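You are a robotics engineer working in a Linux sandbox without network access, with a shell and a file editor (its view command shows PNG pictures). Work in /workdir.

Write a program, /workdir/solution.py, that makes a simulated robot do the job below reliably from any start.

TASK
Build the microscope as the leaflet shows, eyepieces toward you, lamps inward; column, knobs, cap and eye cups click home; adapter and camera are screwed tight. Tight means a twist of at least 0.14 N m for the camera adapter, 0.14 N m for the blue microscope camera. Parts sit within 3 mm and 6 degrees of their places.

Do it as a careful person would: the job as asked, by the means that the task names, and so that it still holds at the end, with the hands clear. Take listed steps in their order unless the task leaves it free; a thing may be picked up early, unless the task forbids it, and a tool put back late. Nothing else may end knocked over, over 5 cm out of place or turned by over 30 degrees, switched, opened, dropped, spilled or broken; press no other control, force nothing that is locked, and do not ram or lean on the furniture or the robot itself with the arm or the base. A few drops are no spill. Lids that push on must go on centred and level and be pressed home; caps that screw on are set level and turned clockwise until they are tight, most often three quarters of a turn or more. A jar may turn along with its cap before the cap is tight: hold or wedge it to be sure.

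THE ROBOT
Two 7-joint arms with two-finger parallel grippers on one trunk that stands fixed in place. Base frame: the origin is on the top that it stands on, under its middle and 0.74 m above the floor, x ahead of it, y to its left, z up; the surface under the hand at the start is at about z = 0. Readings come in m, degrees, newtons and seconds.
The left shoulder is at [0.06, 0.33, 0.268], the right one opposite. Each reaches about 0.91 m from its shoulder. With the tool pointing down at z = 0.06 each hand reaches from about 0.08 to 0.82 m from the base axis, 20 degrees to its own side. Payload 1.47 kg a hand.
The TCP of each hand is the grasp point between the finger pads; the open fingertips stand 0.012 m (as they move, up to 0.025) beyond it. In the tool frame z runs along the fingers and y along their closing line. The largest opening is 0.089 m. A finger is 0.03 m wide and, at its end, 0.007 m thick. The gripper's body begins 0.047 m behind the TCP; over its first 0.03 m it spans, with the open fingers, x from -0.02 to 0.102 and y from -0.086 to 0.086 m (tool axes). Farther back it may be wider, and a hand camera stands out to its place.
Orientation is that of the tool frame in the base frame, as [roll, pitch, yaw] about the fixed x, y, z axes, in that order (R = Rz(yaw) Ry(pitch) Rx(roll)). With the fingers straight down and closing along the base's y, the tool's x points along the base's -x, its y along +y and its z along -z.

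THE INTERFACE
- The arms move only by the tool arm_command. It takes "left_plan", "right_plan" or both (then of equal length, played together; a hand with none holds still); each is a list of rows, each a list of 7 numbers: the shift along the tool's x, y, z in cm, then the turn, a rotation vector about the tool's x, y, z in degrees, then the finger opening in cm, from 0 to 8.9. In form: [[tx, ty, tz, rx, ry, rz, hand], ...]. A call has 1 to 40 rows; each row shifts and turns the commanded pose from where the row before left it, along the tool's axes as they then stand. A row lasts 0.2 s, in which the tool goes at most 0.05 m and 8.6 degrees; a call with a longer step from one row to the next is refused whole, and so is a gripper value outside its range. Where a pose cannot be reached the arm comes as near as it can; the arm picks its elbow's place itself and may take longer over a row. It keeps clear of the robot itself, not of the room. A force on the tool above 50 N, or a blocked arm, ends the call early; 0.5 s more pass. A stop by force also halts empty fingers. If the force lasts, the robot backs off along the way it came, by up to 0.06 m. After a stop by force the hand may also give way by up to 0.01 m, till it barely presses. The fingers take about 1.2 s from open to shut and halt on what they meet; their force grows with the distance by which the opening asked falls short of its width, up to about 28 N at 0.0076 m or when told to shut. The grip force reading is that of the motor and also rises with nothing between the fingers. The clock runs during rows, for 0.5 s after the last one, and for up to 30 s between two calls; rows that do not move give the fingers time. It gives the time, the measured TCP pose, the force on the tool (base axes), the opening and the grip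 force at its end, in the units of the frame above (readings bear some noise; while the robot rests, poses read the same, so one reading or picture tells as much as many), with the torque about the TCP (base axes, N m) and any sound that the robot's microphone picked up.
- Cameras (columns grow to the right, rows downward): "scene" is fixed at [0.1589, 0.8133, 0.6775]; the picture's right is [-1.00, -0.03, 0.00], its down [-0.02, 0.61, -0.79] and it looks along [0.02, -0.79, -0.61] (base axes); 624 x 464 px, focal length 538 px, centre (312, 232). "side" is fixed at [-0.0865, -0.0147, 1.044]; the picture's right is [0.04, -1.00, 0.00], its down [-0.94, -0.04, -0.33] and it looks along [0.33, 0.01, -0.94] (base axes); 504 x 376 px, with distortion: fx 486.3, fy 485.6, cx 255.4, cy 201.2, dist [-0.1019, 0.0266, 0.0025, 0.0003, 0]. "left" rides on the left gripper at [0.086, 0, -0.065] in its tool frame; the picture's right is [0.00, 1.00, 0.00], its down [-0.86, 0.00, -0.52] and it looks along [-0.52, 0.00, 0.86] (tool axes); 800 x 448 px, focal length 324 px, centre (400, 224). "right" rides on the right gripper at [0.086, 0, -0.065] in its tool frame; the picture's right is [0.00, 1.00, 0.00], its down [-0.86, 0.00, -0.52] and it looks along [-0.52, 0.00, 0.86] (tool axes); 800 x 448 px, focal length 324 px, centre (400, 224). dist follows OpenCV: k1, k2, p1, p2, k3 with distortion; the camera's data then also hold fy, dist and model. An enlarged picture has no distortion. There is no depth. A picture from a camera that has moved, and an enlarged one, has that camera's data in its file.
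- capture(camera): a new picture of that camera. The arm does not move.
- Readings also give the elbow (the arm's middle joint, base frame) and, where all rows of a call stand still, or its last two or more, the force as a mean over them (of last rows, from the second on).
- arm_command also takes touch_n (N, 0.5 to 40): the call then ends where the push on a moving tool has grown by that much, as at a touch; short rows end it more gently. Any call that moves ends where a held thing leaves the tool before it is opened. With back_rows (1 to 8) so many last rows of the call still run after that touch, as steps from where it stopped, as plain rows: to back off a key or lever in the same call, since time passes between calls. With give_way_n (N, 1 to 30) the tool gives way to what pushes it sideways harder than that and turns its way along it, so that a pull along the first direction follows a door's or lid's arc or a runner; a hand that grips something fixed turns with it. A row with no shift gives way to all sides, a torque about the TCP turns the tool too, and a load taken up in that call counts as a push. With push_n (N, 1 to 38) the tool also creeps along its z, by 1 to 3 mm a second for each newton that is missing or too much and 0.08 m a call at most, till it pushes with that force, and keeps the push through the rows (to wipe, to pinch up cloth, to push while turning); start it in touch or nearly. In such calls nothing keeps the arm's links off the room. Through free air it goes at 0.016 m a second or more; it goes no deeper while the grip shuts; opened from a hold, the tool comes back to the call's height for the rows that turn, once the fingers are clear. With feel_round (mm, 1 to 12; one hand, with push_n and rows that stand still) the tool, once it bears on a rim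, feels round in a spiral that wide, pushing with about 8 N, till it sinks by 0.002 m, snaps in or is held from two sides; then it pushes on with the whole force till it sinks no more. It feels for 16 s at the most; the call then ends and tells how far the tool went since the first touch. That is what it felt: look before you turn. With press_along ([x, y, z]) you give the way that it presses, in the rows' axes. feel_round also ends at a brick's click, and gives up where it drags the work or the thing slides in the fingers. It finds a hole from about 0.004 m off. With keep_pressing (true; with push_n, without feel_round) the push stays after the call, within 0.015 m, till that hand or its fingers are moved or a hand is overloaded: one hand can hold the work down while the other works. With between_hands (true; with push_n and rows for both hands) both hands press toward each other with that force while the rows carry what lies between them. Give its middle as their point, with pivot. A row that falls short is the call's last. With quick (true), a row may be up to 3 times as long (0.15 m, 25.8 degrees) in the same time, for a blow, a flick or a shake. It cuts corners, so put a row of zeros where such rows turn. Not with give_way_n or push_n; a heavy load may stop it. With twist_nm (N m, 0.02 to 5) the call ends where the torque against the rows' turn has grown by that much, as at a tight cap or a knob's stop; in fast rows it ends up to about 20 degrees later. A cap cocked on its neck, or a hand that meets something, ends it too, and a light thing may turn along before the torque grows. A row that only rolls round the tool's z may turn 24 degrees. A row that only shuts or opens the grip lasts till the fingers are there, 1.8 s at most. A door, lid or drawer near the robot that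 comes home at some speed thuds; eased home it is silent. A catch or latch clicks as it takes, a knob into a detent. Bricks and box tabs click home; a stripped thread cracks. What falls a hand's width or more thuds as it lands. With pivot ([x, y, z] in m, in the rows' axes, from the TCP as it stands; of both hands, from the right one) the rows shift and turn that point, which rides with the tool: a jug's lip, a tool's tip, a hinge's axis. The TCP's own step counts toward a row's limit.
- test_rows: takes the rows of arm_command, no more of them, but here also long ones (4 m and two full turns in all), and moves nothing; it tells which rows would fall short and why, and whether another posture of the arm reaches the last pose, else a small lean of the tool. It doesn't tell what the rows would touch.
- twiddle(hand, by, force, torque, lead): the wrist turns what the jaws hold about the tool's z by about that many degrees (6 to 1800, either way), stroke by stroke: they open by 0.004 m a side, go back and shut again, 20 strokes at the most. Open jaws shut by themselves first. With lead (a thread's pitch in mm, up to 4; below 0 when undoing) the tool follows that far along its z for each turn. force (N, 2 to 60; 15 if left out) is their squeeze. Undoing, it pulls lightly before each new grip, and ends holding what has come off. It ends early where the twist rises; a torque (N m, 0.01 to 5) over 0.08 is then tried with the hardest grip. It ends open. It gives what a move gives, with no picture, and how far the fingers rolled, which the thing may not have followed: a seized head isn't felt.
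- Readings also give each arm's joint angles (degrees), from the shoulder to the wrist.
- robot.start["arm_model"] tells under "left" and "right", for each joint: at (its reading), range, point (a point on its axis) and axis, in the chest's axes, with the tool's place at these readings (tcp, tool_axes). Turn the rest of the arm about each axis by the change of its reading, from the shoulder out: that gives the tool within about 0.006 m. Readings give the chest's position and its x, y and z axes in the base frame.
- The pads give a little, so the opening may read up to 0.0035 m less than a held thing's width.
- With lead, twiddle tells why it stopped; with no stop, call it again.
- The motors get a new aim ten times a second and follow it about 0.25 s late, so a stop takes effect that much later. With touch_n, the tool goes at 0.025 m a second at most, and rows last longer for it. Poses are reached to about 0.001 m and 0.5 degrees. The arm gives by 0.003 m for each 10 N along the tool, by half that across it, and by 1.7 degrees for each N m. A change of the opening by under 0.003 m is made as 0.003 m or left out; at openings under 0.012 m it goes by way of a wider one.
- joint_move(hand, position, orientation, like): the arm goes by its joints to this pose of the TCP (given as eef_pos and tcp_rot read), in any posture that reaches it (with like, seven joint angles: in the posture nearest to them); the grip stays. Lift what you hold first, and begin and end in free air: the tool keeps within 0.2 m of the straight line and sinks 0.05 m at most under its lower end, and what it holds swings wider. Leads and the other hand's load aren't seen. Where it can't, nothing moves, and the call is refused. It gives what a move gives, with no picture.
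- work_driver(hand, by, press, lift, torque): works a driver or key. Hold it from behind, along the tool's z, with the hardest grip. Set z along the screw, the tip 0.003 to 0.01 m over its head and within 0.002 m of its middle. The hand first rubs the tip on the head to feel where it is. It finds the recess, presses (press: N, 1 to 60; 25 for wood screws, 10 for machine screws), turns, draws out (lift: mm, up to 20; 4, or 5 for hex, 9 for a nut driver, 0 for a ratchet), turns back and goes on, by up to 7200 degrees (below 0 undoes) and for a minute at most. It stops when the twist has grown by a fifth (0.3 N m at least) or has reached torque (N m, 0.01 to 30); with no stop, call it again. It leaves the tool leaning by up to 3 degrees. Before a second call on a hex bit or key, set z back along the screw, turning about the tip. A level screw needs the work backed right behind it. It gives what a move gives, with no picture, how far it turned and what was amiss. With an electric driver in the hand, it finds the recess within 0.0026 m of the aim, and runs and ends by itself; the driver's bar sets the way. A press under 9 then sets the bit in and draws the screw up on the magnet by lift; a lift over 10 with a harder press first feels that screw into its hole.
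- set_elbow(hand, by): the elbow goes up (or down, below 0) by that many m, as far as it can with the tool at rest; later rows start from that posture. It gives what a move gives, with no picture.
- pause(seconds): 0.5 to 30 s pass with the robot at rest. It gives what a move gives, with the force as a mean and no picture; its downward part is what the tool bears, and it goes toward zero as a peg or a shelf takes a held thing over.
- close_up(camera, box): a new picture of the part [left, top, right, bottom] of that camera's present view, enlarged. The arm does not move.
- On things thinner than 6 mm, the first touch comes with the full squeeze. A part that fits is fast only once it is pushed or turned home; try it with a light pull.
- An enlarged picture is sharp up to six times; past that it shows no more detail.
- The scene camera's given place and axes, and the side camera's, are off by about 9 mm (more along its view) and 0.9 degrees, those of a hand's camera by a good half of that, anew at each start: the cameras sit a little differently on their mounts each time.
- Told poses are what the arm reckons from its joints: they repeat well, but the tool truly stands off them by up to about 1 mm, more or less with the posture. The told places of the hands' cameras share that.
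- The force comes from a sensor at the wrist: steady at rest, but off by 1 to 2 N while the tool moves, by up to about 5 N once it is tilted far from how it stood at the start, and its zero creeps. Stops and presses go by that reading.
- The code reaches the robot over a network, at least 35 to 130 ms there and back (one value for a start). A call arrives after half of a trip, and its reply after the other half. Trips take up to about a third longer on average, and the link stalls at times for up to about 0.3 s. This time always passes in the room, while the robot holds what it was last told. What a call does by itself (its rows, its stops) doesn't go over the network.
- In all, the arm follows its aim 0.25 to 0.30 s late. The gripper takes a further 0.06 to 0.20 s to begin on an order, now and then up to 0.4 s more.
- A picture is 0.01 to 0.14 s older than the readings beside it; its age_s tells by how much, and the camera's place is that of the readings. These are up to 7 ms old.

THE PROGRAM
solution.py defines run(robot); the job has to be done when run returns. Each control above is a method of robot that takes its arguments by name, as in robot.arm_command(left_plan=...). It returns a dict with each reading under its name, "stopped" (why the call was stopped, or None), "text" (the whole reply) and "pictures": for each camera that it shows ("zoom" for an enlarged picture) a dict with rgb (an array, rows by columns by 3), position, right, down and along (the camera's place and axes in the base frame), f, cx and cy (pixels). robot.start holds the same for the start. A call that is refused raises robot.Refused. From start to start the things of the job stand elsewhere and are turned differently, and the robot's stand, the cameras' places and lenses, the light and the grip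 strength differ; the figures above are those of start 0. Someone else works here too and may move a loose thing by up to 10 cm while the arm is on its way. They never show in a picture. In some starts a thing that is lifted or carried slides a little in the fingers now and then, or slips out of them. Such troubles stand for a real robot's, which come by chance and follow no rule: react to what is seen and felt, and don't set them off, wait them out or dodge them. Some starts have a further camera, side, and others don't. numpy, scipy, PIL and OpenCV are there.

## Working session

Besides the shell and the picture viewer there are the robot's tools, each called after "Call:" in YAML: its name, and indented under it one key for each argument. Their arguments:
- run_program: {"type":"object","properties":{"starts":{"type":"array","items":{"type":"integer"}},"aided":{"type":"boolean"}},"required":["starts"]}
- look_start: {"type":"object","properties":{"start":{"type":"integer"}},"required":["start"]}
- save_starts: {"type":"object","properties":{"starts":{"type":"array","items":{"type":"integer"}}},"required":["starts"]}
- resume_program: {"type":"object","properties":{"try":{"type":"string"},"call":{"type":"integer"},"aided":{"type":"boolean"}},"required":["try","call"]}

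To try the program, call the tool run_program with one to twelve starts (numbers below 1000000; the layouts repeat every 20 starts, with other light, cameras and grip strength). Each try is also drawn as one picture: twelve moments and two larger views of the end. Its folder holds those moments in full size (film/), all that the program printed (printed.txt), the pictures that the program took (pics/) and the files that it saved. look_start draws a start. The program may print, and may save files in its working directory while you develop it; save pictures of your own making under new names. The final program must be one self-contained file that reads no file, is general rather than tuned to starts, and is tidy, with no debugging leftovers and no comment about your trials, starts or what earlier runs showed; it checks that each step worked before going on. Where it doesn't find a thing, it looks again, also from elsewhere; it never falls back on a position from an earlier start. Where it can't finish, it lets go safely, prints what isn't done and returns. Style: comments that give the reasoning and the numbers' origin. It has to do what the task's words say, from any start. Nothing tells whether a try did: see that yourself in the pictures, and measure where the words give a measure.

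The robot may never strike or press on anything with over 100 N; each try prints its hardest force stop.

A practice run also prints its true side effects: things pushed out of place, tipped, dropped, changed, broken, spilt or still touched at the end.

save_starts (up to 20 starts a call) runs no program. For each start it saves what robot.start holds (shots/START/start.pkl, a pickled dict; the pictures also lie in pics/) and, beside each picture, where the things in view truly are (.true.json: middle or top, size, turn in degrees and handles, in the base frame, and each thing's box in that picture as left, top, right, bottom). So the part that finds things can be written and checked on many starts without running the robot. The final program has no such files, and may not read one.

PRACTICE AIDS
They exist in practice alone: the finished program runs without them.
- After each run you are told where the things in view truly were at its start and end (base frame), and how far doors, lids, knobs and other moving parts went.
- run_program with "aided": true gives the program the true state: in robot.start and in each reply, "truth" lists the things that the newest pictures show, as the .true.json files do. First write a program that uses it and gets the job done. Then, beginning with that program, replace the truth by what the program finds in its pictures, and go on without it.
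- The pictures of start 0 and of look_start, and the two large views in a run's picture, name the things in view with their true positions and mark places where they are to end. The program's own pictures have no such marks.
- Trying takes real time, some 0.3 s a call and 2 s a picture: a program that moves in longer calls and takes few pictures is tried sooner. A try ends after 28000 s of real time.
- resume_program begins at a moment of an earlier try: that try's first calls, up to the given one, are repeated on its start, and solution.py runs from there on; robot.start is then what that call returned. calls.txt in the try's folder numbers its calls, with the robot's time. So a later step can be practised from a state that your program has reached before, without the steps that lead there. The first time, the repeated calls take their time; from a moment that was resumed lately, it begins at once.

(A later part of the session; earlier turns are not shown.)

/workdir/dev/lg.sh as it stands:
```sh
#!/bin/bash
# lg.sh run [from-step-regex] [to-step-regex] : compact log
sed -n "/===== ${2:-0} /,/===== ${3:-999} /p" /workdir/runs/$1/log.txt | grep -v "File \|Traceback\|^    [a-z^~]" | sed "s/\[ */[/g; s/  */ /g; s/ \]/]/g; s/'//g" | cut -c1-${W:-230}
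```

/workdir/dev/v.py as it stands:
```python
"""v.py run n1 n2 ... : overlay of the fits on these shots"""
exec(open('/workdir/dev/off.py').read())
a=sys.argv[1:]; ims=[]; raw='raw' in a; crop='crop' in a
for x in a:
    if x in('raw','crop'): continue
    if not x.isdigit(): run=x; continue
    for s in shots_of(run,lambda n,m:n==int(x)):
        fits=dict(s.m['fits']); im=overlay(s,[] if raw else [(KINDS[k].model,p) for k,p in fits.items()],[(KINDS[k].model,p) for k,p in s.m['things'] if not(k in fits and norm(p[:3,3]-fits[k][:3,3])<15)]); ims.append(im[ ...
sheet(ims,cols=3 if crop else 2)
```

```bash
cd /workdir; cat src/p3_kit.py; cat src/p4_arm.py
```

```text
# ----------------------------------------------------------------------------------------
# The kit. Sizes were measured from close-ups; how the parts go together is the leaflet's.
# A part's frame has its origin under its axis, z up and x as the built microscope's,
# whose x runs from the stage to the column.
# ----------------------------------------------------------------------------------------

TRAY = 4.0   # the trays' thickness
X, Y, Z = facing_down(90), facing_down(), turn(x=90)   # tools that close along a part's three axes


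class Grasp:
    """A way to take a part: the tool's pose in the part's frame, the width between the pads,
    and how much it is to be avoided."""

    def __init__(self, tool, width, cost):
        self.tool, self.width, self.cost = tool @ shift(z=-fingertip(width)), width, cost


def grasps(yaws, width, tips, pad_x=0, leans=(0,)):
    """The fingertips go down to the height `tips`, and stand pad_x toward the camera's side.
    A leaning finger is raised till its lower corner is where its tip would be."""
    return [Grasp(shift(z=tips + PAD * abs(np.sin(np.radians(tilt)))) @ facing_down(yaw) @ shift(pad_x) @ turn(y=tilt),
                  width, (tilt / 15) ** 2) for yaw in yaws for tilt in leans]


class Kind:
    def __init__(self, name, shapes, grasps=(), waists=(), repeat=360, spins=None, stand=0.0, holder=(), sunk=0,
                 way=(0, 0, 1), sags=0.0, squeezed=0, gentle=8, drops=0, slack=1.8,
                 clicks_at=(), presses=()):
        self.name, self.model, self.grasps = name, Model(*shapes), grasps
        self.waists = waists                    # where it can be pinched from any slant: (closing, width, middle)
        self.repeat = repeat                    # it is the same again after this turn about z; 0 if round
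        self.turns = [turn(z=angle) for angle in range(0, 360, repeat or 30)]
        self.spins = spins or self.turns        # the same, or turns about another axis
        self.stand = TRAY + stand               # its origin's height as it's laid out
        self.holder = Model(*holder) if holder else None
        self.sunk = sunk                        # how deep it stands in its holder
        self.way = np.array(way, float)         # the way out of its seat
        self.sags = sags                        # by how many degrees it hangs forward there
        self.squeezed = squeezed                # what the fingers are told to shut to
        self.gentle = gentle                    # the push, in N, with which it's slid into its seat
        self.drops = drops                      # it's lowered to so far short of home
        self.slack = slack                      # it may be let go, or clicked, so far short of that
        self.clicks_at = clicks_at              # the pushes that are tried to click it
        self.presses = presses                  # how the fingertips can stand on it for that

    def rests(self, level, tilts=(0, 30, 55, 85, 120, 180), step=45):
        """The ways in which it may lie on a level after a fall, or lean on something there."""
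        poses = [turn(y=tilt) @ turn(z=spin) @ shift(*-self.model.middle)
                 for tilt in tilts for spin in range(0, self.repeat if self.repeat and tilt % 180 else 1, step)]
        return [shift(z=level - apply(pose, self.model.skin(5))[:, 2].min()) @ pose for pose in poses]

    def righted(self, pose):
        """Of the poses in which it looks just the same, the most upright one."""
        return min((pose @ spin for spin in self.spins), key=lambda pose: round(lean(pose)))

    @functools.lru_cache
    def pinches(self, up):
        """The ways to take it from above, with the pads' middle or a corner, where `up` is that in its own axes."""
        tools = {}
        for (closing, width, middle), spin, side in itertools.product(self.waists, self.spins, (0, 180)):
            for tilt in range(0, 360, 15):
                tool = spin @ shift(*middle) @ closing @ turn(z=side) @ turn(y=tilt)
                if tool[:3, 2] @ up < -0.37 and abs(tool[:3, 1] @ up) < 0.2:   # it leans by 68 degrees at most
                    tools[tuple(tool.round(2).flat)] = tool, width
        pinches = []
        for tool, width in tools.values():
            pads = fingers(width).skin(4)
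            for aside, deep in ((0, 12), *itertools.product((0, 5, -5, 10, -10), (6, 3))):
                grasp = Grasp(tool @ shift(aside, 0, deep), width, 12 / deep - 1 + abs(aside) / 10)
                if self.model.distance(apply(grasp.tool, pads)).min() > -0.5:   # they meet nothing wider
                    pinches.append(grasp)
        return pinches


ANY_WAY = range(0, 360, 30)
LEANS = (0, 16, -16, 24, -24)

BASE = Kind("base", [
    Box((-90, 140), 170, (-24, 0), PALE, edges=False),
    Round(34, (0, 4), edges=False), Rim(34, 4), Rim(34, 0), Rim(29.3, 0), Rim(29.3, 2.8),
    Box(36.6, 46.6, (0, 26), DARK, at=shift(113)),
    *[Box(24.5, 18.5, (0, 18), DARK, at=shift(-6, y)) for y in (68, -68)],
    *[Round(7, (0, 10), SHINY, at=shift(38, y)) for y in (34, -34)]], stand=20)

PLATE = Kind("stage plate", [Round(29, (0, 9.3), DARK)],
             grasps(ANY_WAY, 58, 5) + grasps(ANY_WAY, 58, 4.5, 11, (12, 22)) + grasps(ANY_WAY, 58, 4.5, -11, (-12, -22)),
             [(Y, 58, (0, 0, 5))], repeat=0, slack=2.8)

CLIP = Kind("stage clip", [
    Round(3, (0, 9), SHINY), Round(6.5, (9, 24.8), SHINY), Box((-30, -5), 7, (9.6, 10.6), SHINY)],
    grasps(ANY_WAY, 13, 12.5, leans=LEANS), [(facing_down(yaw), 13, (0, 0, 20)) for yaw in range(0, 180, 15)],
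    stand=2, holder=[Round(8, (-2, 9))], sunk=9)

COLUMN = Kind("column", [Box(20, 30, (0, 176.4), SHINY), Rim((17.3, 27), 178)], grasps((0, 180), 30, 138),
              [(Y, 30, (0, 0, 140)), (X, 20, (0, 0, 140))], repeat=180, holder=[Box(34, 44, (0, 26))], sunk=26,
              slack=3.5, clicks_at=(20, 27), presses=grasps(ANY_WAY, 0, 178))

SPACER = Kind("height spacer", [Box(34, 44, (0, 42), DARK), Rim((20.3, 30.3), 42, 1.2)],
              grasps((0, 180), 44, 20, 19, (-26, -30)) + grasps((90, 270), 34, 18, 23, (-26.5, -29, -32)),
              [(Y, 44, (0, 0, 24)), (X, 34, (0, 0, 24)), (Z, 42, (0, 0, 21))], repeat=180)

ARM = Kind("focus arm", [
    Box(38, 54, (0, 44), PALE), Rim((20.3, 30.3), 44, 1.2), Box((-42, -15), 54, (0, 44), PALE, edges=False),
    Box((-86, -38), 30.2, (21.5, 42.3), PALE, corner=3.5, soft=3.5),
    Round(32, (22, 42), PALE, bore=24, at=shift(-113)), Rim(24.1, 42, 1.5, shift(-113)),
    *[Rim(3.4, 0, at=shift(-30, y, 22) @ turn(x=90)) for y in (27, -27)]],
    grasps([180], 54, 22, 35), [(Y, 54, (-28, 0, 30)), (Z, 44, (-28, 0, 22))], sags=0.8)

CAP = Kind("column cap", [Box(27.3, 37.2, (0, 13.2), DARK)],
           grasps((0, 180), 38, 2.5) + grasps((90, 270), 28, 2.5),
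           [(Y, 38, (0, 0, 8)), (X, 28, (0, 0, 8)), (Z, 13, (0, 0, 6.6))],
           repeat=180, slack=4.5, clicks_at=(18, 25, 32), presses=grasps(ANY_WAY, 0, 13.7))

# A knob's origin is the middle of its inner face, and its pin points along -x.
KNOB = Kind("focus knob", [Round(16.7, (0, 17.8), DARK, at=turn(y=90)), Round(2.9, (-10, 0), SHINY, at=turn(y=90))],
            grasps([0], 34, -6, PAD + 1.5), [(Y, 34, (9, 0, 0))], spins=[turn(x=angle) for angle in range(0, 360, 15)],
            stand=17, holder=[Box((-3, 21), 34, (-17, -11))], sunk=10, way=(1, 0, 0), gentle=5, slack=3)

# A lamp shines along -x.
LAMP_HEAD = shift(1.8, 0, 77.2) @ turn(y=55)
LAMP = Kind("spot lamp", [
    Box(12, 18, (0, 35.2), DARK), Round(3.8, (35.2, 68), DARK),
    Round(10, (-26, -6), DARK, at=LAMP_HEAD), Round((10, 6), (-6, 0), DARK, at=LAMP_HEAD)],
    grasps([0], 20, 52, -6), [(Y, 20, (-11, 0, 68)), (X, 12, (0, 0, 31))],
    holder=[Box(20.5, 26.6, (0, 20))], sunk=20)

# Its collar is low, so the fingertips reach 6 mm past it, and it slides that far into its ring when it's let go.
OBJECTIVE = Kind("objective lens", [Round(23.6, (0, 40), DARK), Round(29, (40, 52), DARK), Rim(20.2, 52, 1.5)],
                 grasps(ANY_WAY, 58, 34), [(Y, 58, (0, 0, 46)), (Z, 52, (0, 0, 26))], repeat=0, gentle=5, drops=7)

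TUBES = {side: shift(-50, y, 91.7) @ turn(y=-35) for side, y in (("left", 31), ("right", -31))}   # their mouths
PORT = shift(22, 0, 84)
HEAD = Kind("microscope head", [
    Round(20, (0, 22), DARK), Box((-26.2, 40), 56, (22, 74.2), PALE, corner=11.7, soft=3.2),
    Round(12.8, (-10, 0), DARK, at=PORT), Round(9, (0, 5), SHINY, at=PORT),
    *[shape for at in TUBES.values() for shape in (
        Round(15.4, (-22, 0), DARK, at=at), Rim(11.8, 0, 1.5, at), Round(17, (-47.5, -22), PALE, at=at))]],
    grasps([0], 56, 40, 17), [(Y, 56, (18, 0, 48)), (X, 66, (7, 0, 34))],
    stand=2, holder=[Round(30, (-2, 22))], sunk=22, gentle=6)

ADAPTER = Kind("camera adapter", [Round(15, (0, 25.8), SHINY), Round(9, (25.8, 31.1), GOLD)],
               grasps(ANY_WAY, 30, 6), [(Y, 30, (0, 0, 15)), (Z, 31, (0, 0, 15.5))], repeat=0)

CAMERA = Kind("microscope camera", [
    Round(15.7, (0, 8.1), SHINY), Box(41.4, 41.4, (8.1, 41.5), BLUE, corner=4.7, soft=1.8)],
    grasps((0, 90, 180, 270), 42, 16), [(Y, 42, (0, 0, 25)), (Z, 42, (0, 0, 21))], repeat=90)

EYEPIECE = Kind("eyepiece", [
    Round(11.6, (0, 21), SHINY), Round(15, (21, 41.8), DARK), Round(12, (41.8, 48), DARK, bore=9),
    Rim(11, 49), Rim(9, 49)],
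    grasps(ANY_WAY, 30, 24), [(Y, 30, (0, 0, 35)), (Z, 49, (0, 0, 24))],
    repeat=0, stand=1, holder=[Round(17, (-1, 21))], sunk=22, gentle=5)

CUP = Kind("eye cup", [
    Round(16, (0, 9), DARK, bore=12.5), Round(18, (9, 18), DARK, bore=16), Rim(16.4, 18), Rim(12.6, 14.5)],
    grasps(ANY_WAY, 36, 3, leans=LEANS), [(Y, 36, (0, 0, 12))], repeat=0,
    squeezed=33, gentle=3, slack=3, clicks_at=(13, 19), presses=grasps(ANY_WAY, 27, 18))

# In the order of the search: what is large or plain to tell comes first, and masks its place.
KIT = [BASE, ARM, HEAD, OBJECTIVE, PLATE, COLUMN, CAMERA, SPACER, CAP, ADAPTER,
       LAMP, LAMP, EYEPIECE, EYEPIECE, CUP, CUP, KNOB, KNOB, CLIP, CLIP]

# ----------------------------------------------------------------------------------------
# The arms.
# ----------------------------------------------------------------------------------------

MAST = shift(-10, 0, 100) @ turn(y=-12)   # it rises from a post between the arms


class Kinematics:
    """One arm's chain, from the robot's own arm model. It serves to choose postures: left to
    itself the arm lets its elbow drift outward, and nothing keeps that off the walls."""

    def __init__(self, model, chest):
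        self.zero = np.array(model["at"], float)
        self.range = np.array(model["range"], float)
        self.points = apply(chest, 1000 * np.array(model["point"]))
        axes = np.array(model["axis"], float) @ chest[:3, :3].T
        self.axes = axes / norm(axes)[:, None]
        tool = shift(*(1000 * np.array(model["tcp"])))
        tool[:3, :3] = Rotation.from_matrix(np.array(model["tool_axes"]).T).as_matrix()
        self.tool = chest @ tool
        self.shoulder = self.points[0]
        self.side = np.sign(self.shoulder[1])
        self.neighbour = np.full((1, 3), np.inf)   # the other arm's bones, as it is parked

    def forward(self, joints):
        """The tool's pose, and a point and the direction of each joint's axis."""
        pose, points, axes = np.eye(4), [], []
        for point, axis, angle in zip(self.points, self.axes, joints - self.zero):
            points.append(apply(pose, point))
            axes.append(pose[:3, :3] @ axis)
            step = turn(*(axis * angle))
            step[:3, 3] = point - step[:3, :3] @ point
            pose = pose @ step
        return pose @ self.tool, np.array(points), np.array(axes)

    def solve(self, goal, seed):
        """Joint angles for this pose, with the upper arm's roll kept as in seed; or None."""
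        joints, free = np.array(seed, float), [0, 1, 3, 4, 5, 6]
        for _ in range(40):
            pose, points, axes = self.forward(joints)
            # A radian counts like 200 mm, about the hand's length.
            error = np.r_[goal[:3, 3] - pose[:3, 3], 200 * np.radians(untwist(goal @ inv(pose))[3:])]
            if norm(error) < 0.2:
                joints = np.where(self.range[:, 0] < -170, wrap(joints), joints)
                inside = (joints > self.range[:, 0] + 1) & (joints < self.range[:, 1] - 1)
                return joints if inside.all() else None
            rates = np.vstack([np.cross(axes, pose[:3, 3] - points).T, 200 * axes.T])[:, free]
            step = np.degrees(np.linalg.solve(rates.T @ rates + 25 * np.eye(6), rates.T @ error))
            joints[free] += step * min(1, 25 / np.abs(step).max())
        return None

    def bones(self, joints):
        """Points along the middle of the arm, from its foot to the hand's palm and toward its camera."""
        pose, points, _ = self.forward(joints)
        corners = [self.shoulder * (1, 1, 0), *points[[1, 3, 5, 6]], *apply(pose, [(0, 0, -60), (45, 0, -75)])]
        return np.vstack([np.linspace(a, b, 8) for a, b in zip(corners, corners[1:])])

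    def stroke(self, joints):
        """How far the last joint can still turn the tool clockwise."""
        return self.range[6, 1] - joints[6] * np.sign(self.axes[6] @ self.tool[:3, 2])

    def overreach(self, joints):
        """How far the arm goes beyond the room that it has: toward the mast between the arms, or
        toward the wall close by on the right. The forearm sticks out 100 mm along the elbow's axis."""
        _, points, axes = self.forward(joints)
        to_mast = 125 - norm(apply(inv(MAST), self.bones(joints))[:, :2]).min()
        to_wall = self.shoulder[1] - points[3, 1] + 100 * (abs(axes[3, 1]) - 1)
        return max(to_mast, to_wall if self.side < 0 else to_mast)

    def strain(self, joints):
        """How ill a posture suits: joints near their ends, or links (some 130 mm thick) near
        the other arm or the room."""
        room = np.minimum(joints - self.range[:, 0], self.range[:, 1] - joints)
        too_near = [220 - norm(self.bones(joints)[:, None] - self.neighbour).min(),
                    200 - norm(self.forward(joints)[1][3, :2]), 3 * (self.overreach(joints) + 5)]
        return (4 * np.sum(np.clip(1 - room / 25, 0, None) ** 2) + np.sum((np.clip(too_near, 0, None) / 15) ** 2)
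                + (joints[2] / 60) ** 2)

    def posture(self, goals):
        """The best posture that reaches all of these poses one after the other:
        (its strain, the joint angles at each), or None."""
        reach = goals[0][:2, 3] - self.shoulder[:2]
        bearing = np.degrees(np.arctan2(reach[1], reach[0])) * self.axes[0, 2]
        best = None
        for roll in (0, -20, 20, -40, 40):
            joints = np.array([bearing - roll, -10, roll, 130, 0, 55, 0.0])
            pose, _, axes = self.forward(joints)
            joints[6] = wrap(heading(goals[0]) - heading(pose)) * np.sign(axes[6, 2])
            found = []
            for goal in goals:
                joints = self.solve(goal, joints)
                if joints is None or joints[5] < 5:   # the wrist stays bent the usual way
                    break
                found.append(joints)
            else:
                if np.abs(np.diff(found + found[-1:], axis=0)).max() < 90:
                    strain = max(self.strain(joints) for joints in found)
                    if best is None or strain < best[0]:
                        best = strain, found
        return best


class Link:
    """The robot, its latest readings, and all that it has heard."""

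    def __init__(self, robot):
        self.robot, self.readings, self.sounds = robot, dict(robot.start), []

    def call(self, control, **arguments):
        try:
            reply = getattr(self.robot, control)(**arguments)
        except self.robot.Refused as refusal:
            raise Failure(f"{control} was refused: {refusal}") from None
        self.readings.update(reply)
        self.sounds += re.findall("snap|pop|thud", str(reply.get("heard")))
        return reply


class Hand:
    def __init__(self, link, name):
        self.link, self.name = link, name
        chest = shift(*(1000 * np.array(link.readings["chest position"])))
        chest[:3, :3] = np.array(link.readings["chest axes"]).T
        self.chain = Kinematics(link.readings["arm_model"][name], chest)
        picture = link.readings["pictures"][name]
        self.focal, self.half = picture["f"], np.array([picture["cx"], picture["cy"]])
        self.opening = WIDE_OPEN     # what the fingers were last told
        self.mount = MOUNT           # its camera in the tool frame, till that is measured
        self.offsets = [np.zeros(3)]   # by how much its readings stood off its camera's
        self.part, self.hold = None, None   # what it holds, and that part's pose in the tool frame
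        self.slipped = False         # whether that part may be gone
        self.steadying = False       # whether it has hold of the column
        self.idle = None             # the force that it read before it took hold there
        self.way_out = []            # the poses that lead back out of a narrow place
        self.white = None            # the table's colour in its camera

    def reading(self, key):
        return np.array(self.link.readings[f"{self.name}_{key}"], float)

    @property
    def pose(self):
        pose = shift(*(1000 * self.reading("eef_pos") - np.median(self.offsets[-9:], axis=0)))
        pose[:3, :3] = Rotation.from_euler("xyz", self.reading("tcp_rot"), degrees=True).as_matrix()
        return pose

    @property
    def width(self):
        return 1000 * float(self.reading("gripper_width"))

    @property
    def joints(self):
        return self.reading("joint angles")

    @property
    def force(self):
        return self.reading("contact_force")

    def rows(self, steps):
        return [[*map(float, np.r_[step[:3] / 10, step[3:]]), self.opening / 10] for step in np.array(steps, float)]

    def outcome(self, reply):
        """Why a move was stopped, if it was."""
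        stopped = reply["stopped"]
        if self.part and stopped and "left the tool" in stopped:
            self.slipped = True
            raise Failure("it slipped in the fingers")
        return stopped

    def send(self, steps, **options):
        """Plays steps (six numbers each, in the tool's axes). Gives why they were stopped, if they were."""
        rows = self.rows(steps)
        for first in range(0, len(rows), 40):
            stopped = self.outcome(self.link.call("arm_command", **{f"{self.name}_plan": rows[first:first + 40]}, **options))
            if stopped:
                return stopped
        return None

    def nudge(self, way, lengths, **options):
        """Goes along a way given in the base frame, by rows of these lengths."""
        along = self.pose[:3, :3].T @ way
        return self.send([np.r_[along * length, 0, 0, 0] for length in [*lengths, 0, 0]], **options)

    def rest(self, rows=3, **options):
        return self.send(np.zeros((rows, 6)), **options)

    def press_on(self, way, force, **options):
        return self.rest(push_n=float(force), press_along=(self.pose[:3, :3].T @ way).tolist(), **options)

    def move(self, *goals, stride=30.0, **options):
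        """Goes along straight lines through these poses. The steps count from the measured
        pose, so the arm's steady lag behind its aim drops out."""
        steps, pose = [], self.pose
        for goal in goals:
            way = untwist(inv(pose) @ goal)
            count = int(max(norm(way[:3]) / stride, norm(way[3:5]) / 6, norm(way[3:]) / 8)) + 1
            along = [pose @ twist(way * i / count) for i in range(count + 1)]
            steps += [untwist(inv(a) @ b) for a, b in zip(along, along[1:])]
            pose = goal
        return self.send(steps + [np.zeros(6)] * 2, **options)

    def reach(self, *goals, **options):
        """A move through free air that has to arrive."""
        stopped = self.move(*goals, **options)
        if stopped and "left the tool" in stopped:   # so it's told, too, of empty fingers that come off rubber
            stopped = self.move(goals[-1], **options)
        miss = untwist(inv(goals[-1]) @ self.pose)
        if stopped or norm(miss[:3]) > 8 or norm(miss[3:]) > 4:
            raise Failure(f"the {self.name} hand fell {norm(miss[:3]):.0f} mm short")

    def creep(self, goal, way, calls=5):
        """Comes along a way to a pose close by. The joints stick a little, so a move ends up to
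        1 mm off; each of these calls takes up most of what the last one has missed."""
        for left in range(calls, 0, -1):
            miss = goal[:3, 3] - self.pose[:3, 3]
            ahead = miss @ way * way
            if self.nudge(ahead / left + 0.7 * (miss - ahead), [0.5, 0.5], touch_n=4):
                return

    def bear(self, load, idle, give):
        """Leans on something that it has hold of with this force, where that gives by so many mm a newton."""
        for _ in range(8):
            missing = load - (idle - self.force)
            if norm(missing) < 0.3 / give + 0.3:   # the joints stick, and then slip by about 0.5 mm
                return
            self.nudge(missing / norm(missing), [min(1.5, 0.8 * give * norm(missing))])

    def withdraw(self):
        """Goes back out into free air; warily while it holds something, which may have stuck."""
        if self.steadying:
            self.bear(np.zeros(3), self.idle, 0.22)
            self.grip(self.width + 20)
            self.steadying = False
        while self.way_out:
            self.reach(self.way_out[0], **({"stride": 4, "touch_n": 15} if self.part else {}))
            del self.way_out[0]

    def swing(self, goal, joints):
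        """Goes to a pose by the joints. Gives False if the robot refuses that."""
        angles = Rotation.from_matrix(goal[:3, :3]).as_euler("xyz", degrees=True)
        try:
            reply = self.link.call("joint_move", hand=self.name, position=(goal[:3, 3] / 1000).tolist(),
                                   orientation=angles.tolist(), like=joints.tolist())
        except Failure:
            return False
        if self.outcome(reply):
            raise Failure(f"the {self.name} arm was stopped on its way ({reply['stopped']})")
        return True

    def grip(self, opening):
        self.opening = float(np.clip(opening, 0, WIDE_OPEN))
        return self.rest(1)

    def look(self, points=None):
        """A picture; where points are given, one enlarged to the part that holds them."""
        if points is None:
            picture = self.link.call("capture", camera=self.name)["pictures"][self.name]
        else:
            seen = apply(inv(self.pose @ self.mount), points)
            pixels = np.clip(seen[:, :2] / np.maximum(seen[:, 2:], 1) * self.focal, -self.half, self.half)
            low, high = pixels.min(0), pixels.max(0)
            half = self.half * np.clip(((high - low) / self.half).max() / 2 + 0.05, 1 / 6, 1)   # sharp up to 6 times
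            middle = self.half + np.clip((low + high) / 2, half - self.half, self.half - half)
            box = [int(round(side)) for side in (*(middle - half), *(middle + half))]
            picture = self.link.call("close_up", camera=self.name, box=box)["pictures"]["zoom"]
        shot = Shot(picture, self)
        if points is None:
            self.white = shot.brightest()
        shot.white = self.white
        self.offsets.append(1000 * self.reading("eef_pos") - shot.tool[:3, 3])
        return shot
```

```bash
cd /workdir; W=200 bash dev/lg.sh 037_start10 10 11 | head -80; python3 dev/v.py 037_start10 339 037_start12 347 037_start1 567 037_start2 606
```

```text
323 ===== 10 right lamp real 868
323 CHOSE right lean 0/0 w 20 yaw 91 to -90 0.1s
324 r 1 t596 p [252.9 152.6 168.6] y90 F [-0.1 0.2 -0.3] M [-0.05, -0.02, 0.01] w34.0 
325 r 4 t598 p [252.9 152.7 209.] y90 F [0.2 -0.1 0.1] M [0.0, 0.02, 0.01] w34.0 
326 r swing t601 p [270.7 -220.3 390.] y92 F [0.1 0.1 -0.3] M [-0.03, 0.01, 0.0] w34.0 q [-10 -49 19 126 15 101 -86] 
327 r 11 t604 p [271.7 -222. 149.4] y91 F [0.4 -0.1 -0.1] M [0.01, 0.05, 0.01] w34.0 
328 SEE spot lamp [328] True met [0.84, 0.24, 0.22, 0.34, 0.84] moved [0.1 0.4 0.2 0.7 -0.1 -1.1] at [271.4 -214.3 4.2 0.5 -0.6 90.4]
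329 r 17 {touch_n: 6} t608 p [271.8 -221.5 79.1] y90 F [0.2 0. 0.1] M [0.0, 0.03, 0.01] w34.0 
330 SEE spot lamp [330] True met [0.96] moved [0.2 0.4 0.2 0.5 0.1 0.1] at [271.6 -214. 4.3 0.9 -1. 90.5]
330 SEE spot lamp [328, 330] True met [0.89] moved [-0.2 0.4 0.2 0.1 0.1 -0.7] at [271.4 -213.6 4.5 1.1 -0.9 89.8]
331 r 1 t610 p [271.8 -221.5 79.2] y90 F [0.3 0. 0.1] M [-0.02, 0.02, 0.01] w19.6 
332 r 9 {touch_n: 25} t612 p [272.1 -221. 107.2] y90 F [0. 0.3 -0.4] M [-0.04, 0.0, 0.01] w19.6 
333 r 4 t616 p [271.5 -221.3 147.] y90 F [0. 0.3 -0.6] M [-0.05, -0.01, 0.01] w19.6 
334 r swing t619 p [361.7 -95.6 247.5] y4 F [-0.1 0.2 -0.4] M [-0.03, -0.02, 0.01] w19.6 q [15 -19 18 132 12 66 24] 
335 r swing t622 p [252.4 28.3 207.2] y-90 F [0.2 0. -0.6] M [-0.01, 0.02, 0.01] w19.6 q [61 -11 0 132 0 58 151] 
336 SEE base [336] True met [0.89] moved [-0.3 0.9 0.3 0. 0. -0.] at [259.2 91.2 24.4 0. -0.1 0.1]
337 r 3 t624 p [253. 29.1 202.2] y-90 F [0.2 0.2 -0.5] M [-0.03, 0.03, 0.02] w19.6 
338 r 17 {touch_n: 6} t628 p [253.3 29.7 134.6] y-90 F [0.3 0. -0.6] M [-0.01, 0.03, 0.01] w19.6 
339 SEE base [336, 339] True met [0.89] moved [-0. 0.1 -0.3 0. 0. -0.1] at [259.3 91.3 24.2 0.1 -0.1 -0.]
339 HOLD 339 [0.46, 0.49, 0.44, 0.37, 0.33, 0.45, 0.36, 0.33, 0.31, 0.45, 0.46, 0.47, 0.38] moved [-0.2 -0.1 0.1 0.1 -0.4 -0.]
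340 r 5 {touch_n: 5} t630 p [252.9 29.3 128.] y-90 F [-0.1 0.2 -0.5] M [-0.03, -0.02, 0.02] w19.6 
345 CREEP [-0.1 0.1 0.] -> [0.2 0.2 0.] 0.4 p [253.2 29.4 119.4] F [0.2 -0.1 -0.4]
345 in off [-0.3 0.2 20.4]
346 r 23 {touch_n: 8} t639 p [253.5 29.6 116.4] y-90 F [-0.1 -0.2 0.4] M [-0.04, -0.01, 0.01] w19.6 [TOUCH]
347 r 4 t640 p [252.4 28.6 120.2] y-90 F [0.2 -0.1 -0.8] M [0.0, 0.02, 0.01] w19.6 
349 CREEP [-0.8 -2.1 -0.] -> [-0.1 -0.1 -0.] -0.1 p [253.1 30.6 118.8] F [0. 0.2 -0.6]
350 r 22 {touch_n: 8} t645 p [253.6 31.2 115.6] y-90 F [0. 0. 0.1] M [0.01, -0.02, 0.01] w19.6 [TOUCH]
351 r 4 t647 p [253. 29.9 120.6] y-90 F [0.1 -0.1 -0.5] M [0.01, 0.01, 0.01] w19.6 
353 CREEP [-0.2 1.8 0.] -> [-0.6 0.1 -0.] 0.0 p [252.6 28.2 118.9] F [0.2 0.3 -0.5]
354 r 22 {touch_n: 8} t652 p [253.3 28.9 115.9] y-90 F [0.1 0.5 0.6] M [-0.03, 0.02, 0.01] w19.6 [TOUCH]
355 r 4 t653 p [252.9 28.3 119.7] y-90 F [0.2 0.1 -0.6] M [-0.02, 0.02, 0.01] w19.6 
357 CREEP [0.8 -1.7 -0.] -> [0.5 -0.1 0.] -0.7 p [252.6 30. 118.2] F [0.3 0. -0.3]
358 r 22 {touch_n: 8} t658 p [252.4 30.2 115.6] y-90 F [0. 0.6 1.3] M [0.02, -0.01, 0.01] w19.6 [TOUCH]
359 r 4 t659 p [252.5 29.4 119.6] y-90 F [0.1 0.2 -0.5] M [-0.05, 0.01, 0.01] w19.6 
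361 CREEP [-1.8 0.7 -0.] -> [0.1 0.2 0.] -1.1 p [254.4 29. 117.8] F [0.1 0.1 -0.6]
362 r 21 {touch_n: 8} t664 p [253.9 29.1 115.1] y-90 F [0. 0.2 -0.6] M [-0.05, 0.01, 0.01] w19.6 [TOUCH]
363 r 4 t666 p [254. 29.1 119.] y-90 F [0.1 0. -0.6] M [-0.01, 0.02, 0.01] w19.6 
365 CREEP [1.9 0.3 0.] -> [0.6 -0.3 0.] -0.3 p [252.7 28.5 118.6] F [0.1 -0.1 -0.7]
366 r 22 {touch_n: 8} t670 p [252.2 29.6 114.6] y-90 F [0.1 0.5 0.5] M [-0.02, 0.03, 0.01] w19.6 [TOUCH]
367 r 4 t672 p [252.4 28.9 118.3] y-90 F [0. 0. -0.7] M [-0.02, 0.0, 0.01] w19.6 
369 CREEP [-1.9 -1.2 -0.] -> [0.3 -0.8 -0.] 0.1 p [254.6 29.3 119.] F [-0.1 0.2 -0.7]
370 r 23 {touch_n: 8} t677 p [254.4 29.6 114.2] y-90 F [0. 0.2 -0.5] M [-0.05, 0.0, 0.01] w19.2 [TOUCH]
371 r 3 {push_n: 8.0, feel_round: 4} t686 p [259. 24. 93.9] y-90 F [0.1 -0.9 0.4] M [-0.09, -0.03, 0.02] w19.2 q [58 2 3 139 -1 41 151] [the right tool went since the first touch: [0.0039, -0.0064, -0
371 out off [7.8 5.3 -4.8]
372 r 1 t688 p [258.9 24.1 94.] y-90 F [0. 0.2 0.2] M [-0.04, 0.0, 0.0] w31.2 
373 r 5 t689 p [259.5 26. 163.2] y-90 F [0.4 0.3 0.] M [-0.06, 0.06, 0.0] w31.2 
374 SEE base [374] True met [0.88] moved [-0.1 -0.3 0.1 -0. -0. -0.] at [259.2 91. 24.3 0.1 -0.1 -0.]
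374 SEE spot lamp [374] False met [0.19, 0.25, 0.26, 0.19, 0.22] moved [-0. 0. 0. 0. -0. 0.] at [255.3 21.3 24.1 0.1 0. -89.8]
374 FIT isnt to be seen in its place [1.7 2.1 -0.1 -0. 0. 0.2] 
375 r 4 t691 p [209.6 26.6 189.6] y-90 F [0.1 0.2 -0.3] M [-0.05, 0.01, 0.0] w31.2 
376 SEE base [374, 376] True met [0.76, 0.22, 0.76, 0.76, 0.75] moved [0.1 0. 0.1 -0. 0. 0.] at [259.3 91. 24.3 0.1 -0.1 0.]
376 SEE spot lamp [374, 376] False met [0.25, 0.22, 0.25, 0.25, 0.25] moved [-0. 0. 0. 0. -0. 0.] at [255.3 21.3 24.1 0.1 0. -89.8]
376 FIT isnt to be seen in its place [1.7 2. -0.2 -0. 0. 0.2] 
377 r 1 t694 p [209.7 26.4 189.5] y-90 F [0.2 0.3 -0.2] M [-0.06, 0.02, 0.0] w88.8 
378 r swing t696 p [294.5 -8. 280.1] y-90 F [0.2 0.2 -0.2] M [-0.12, 0.03, 0.0] w88.8 q [56 7 7 100 -15 101 154] [LIKE [63. 7. 0. 100. -14. 101. 154.]]
380 r swing t698 p [229.6 61.6 280.4] y-90 F [-0.1 0.2 -0.4] M [-0.13, 0.0, 0.02] w88.8 q [103 19 -37 88 -2 105 154] 
382 r swing t703 p [429.5 -360.6 520.8] y0 F [0.3 -0.1 -0.2] M [0.0, 0.04, -0.01] w88.8 q [-1 -9 -3 76 0 112 -4] 
383 r 7 t705 p [429.9 -359.3 399.6] y-0 F [0.2 0.2 -0.2] M [-0.05, 0.02, 0.0] w88.8 
384 l 1 t706 p [299.9 620.5 349.5] y50 F [0.4 0.2 0.1] M [-0.03, 0.06, 0.0] w88.4 
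385 l swing t710 p [295. 51.3 279.6] y90 F [0.7 -0.7 0.7] M [0.02, 0.09, 0.05] w88.4 q [49 0 11 108 -15 99 152] [LIKE [60. 0. 0. 109. -15. 99. 152.]]
386 FIND spot lamp [array([257.3, -14.9, 3.5, -23.8, -24.5, -88.6])] [(0.56, 0.81, 31), (0.56, 0.77, 32), (0.53, 0.71, 20), (0.54, 0.69, 0)]
386 PRINT The right lamp: it has fallen out of its place.
386 CHOSE right lean 1/30 w 20 yaw -91 to -90 1.7s
387 l swing t744 p [299.2 620.1 349.7] y50 F [0. -0.2 -0.1] M [0.04, 0.0, 0.0] w88.4 q [-49 -20 -1 117 0 83 0] 
388 r 1 t746 p [430. -359.3 399.6] y-0 F [0.1 0.3 0.1] M [-0.07, 0.02, 0.0] w33.6 
389 r 4 t748 p [430. -359.6 438.9] y-0 F [0. 0.3 -0.1] M [-0.08, 0.0, 0.0] w33.6 
390 r swing t752 p [256.5 29.9 183.8] y-91 F [0.3 0.2 -0.1] M [-0.05, 0.04, 0.0] w33.6 q [54 -8 7 133 0 55 152] [LIKE [62. -8. 0. 133. -1. 55. 153.]]
391 r 4 t753 p [257.4 29.5 143.6] y-91 F [-0.2 0.3 -0.3] M [-0.07, -0.02, 0.0] w33.6 
392 SEE spot lamp [392] True met [0.9] moved [0.1 0.3 0.2 1.3 0.9 2.6] at [257.4 -14.5 3.6 -22.8 -23.2 -86.]
393 r 16 {touch_n: 6} t757 p [256. 28.7 75.5] y-88 F [0.1 0.3 0.] M [-0.07, 0.03, 0.01] w33.6 
394 SEE spot lamp [394] True met [0.87] moved [-0.3 0.5 -1.5 -0.8 1.3 1.2] at [257.2 -14.1 2.1 -24.1 -22.9 -84.5]
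394 SEE spot lamp [392, 394] True met [0.87] moved [0. -0.2 0.2 -0.3 -0.1 -0.1] at [257.2 -14.3 2.3 -24.3 -23.2 -84.6]
395 r 4 t759 p [256.5 30.3 72.5] y-87 F [0.1 0.3 -0.1] M [-0.07, 0.01, 0.01] w33.6 
396 r 1 t760 p [256.5 30.3 72.5] y-87 F [0. 0.3 0.1] M [-0.07, 0.02, 0.0] w20.0 
397 r 4 {touch_n: 25} t761 p [256.7 30.2 80.6] y-87 F [-0.1 0.4 -0.5] M [-0.08, -0.01, 0.01] w20.0 
398 r 9 t764 p [257.4 30.9 280.7] y-87 F [-0.1 0.1 -0.7] M [-0.04, -0.01, 0.0] w20.0 
399 r swing t766 p [338.7 308.1 127.8] y-90 F [0.2 0.1 -0.4] M [-0.01, 0.05, 0.01] w20.0 q [65 35 0 95 30 25 131] 
400 HOLD 400 [0.37, 0.42, 0.35, 0.22, 0.27, 0.38, 0.35, 0.3, 0.22, 0.35, 0.43, 0.32, 0.31] moved [0.2 -0.1 0.4 0. -0.5 -0.]
401 r 10 {touch_n: 6} t768 p [339.7 308.9 110.3] y-90 F [0.4 0.2 0.1] M [0.0, 0.03, 0.01] w20.0 [TOUCH]
402 r 4 {touch_n: 4} t770 p [339.3 308.4 110.3] y-90 F [0.2 0. 0.8] M [-0.05, 0.02, 0.0] w20.0 [TOUCH]
```

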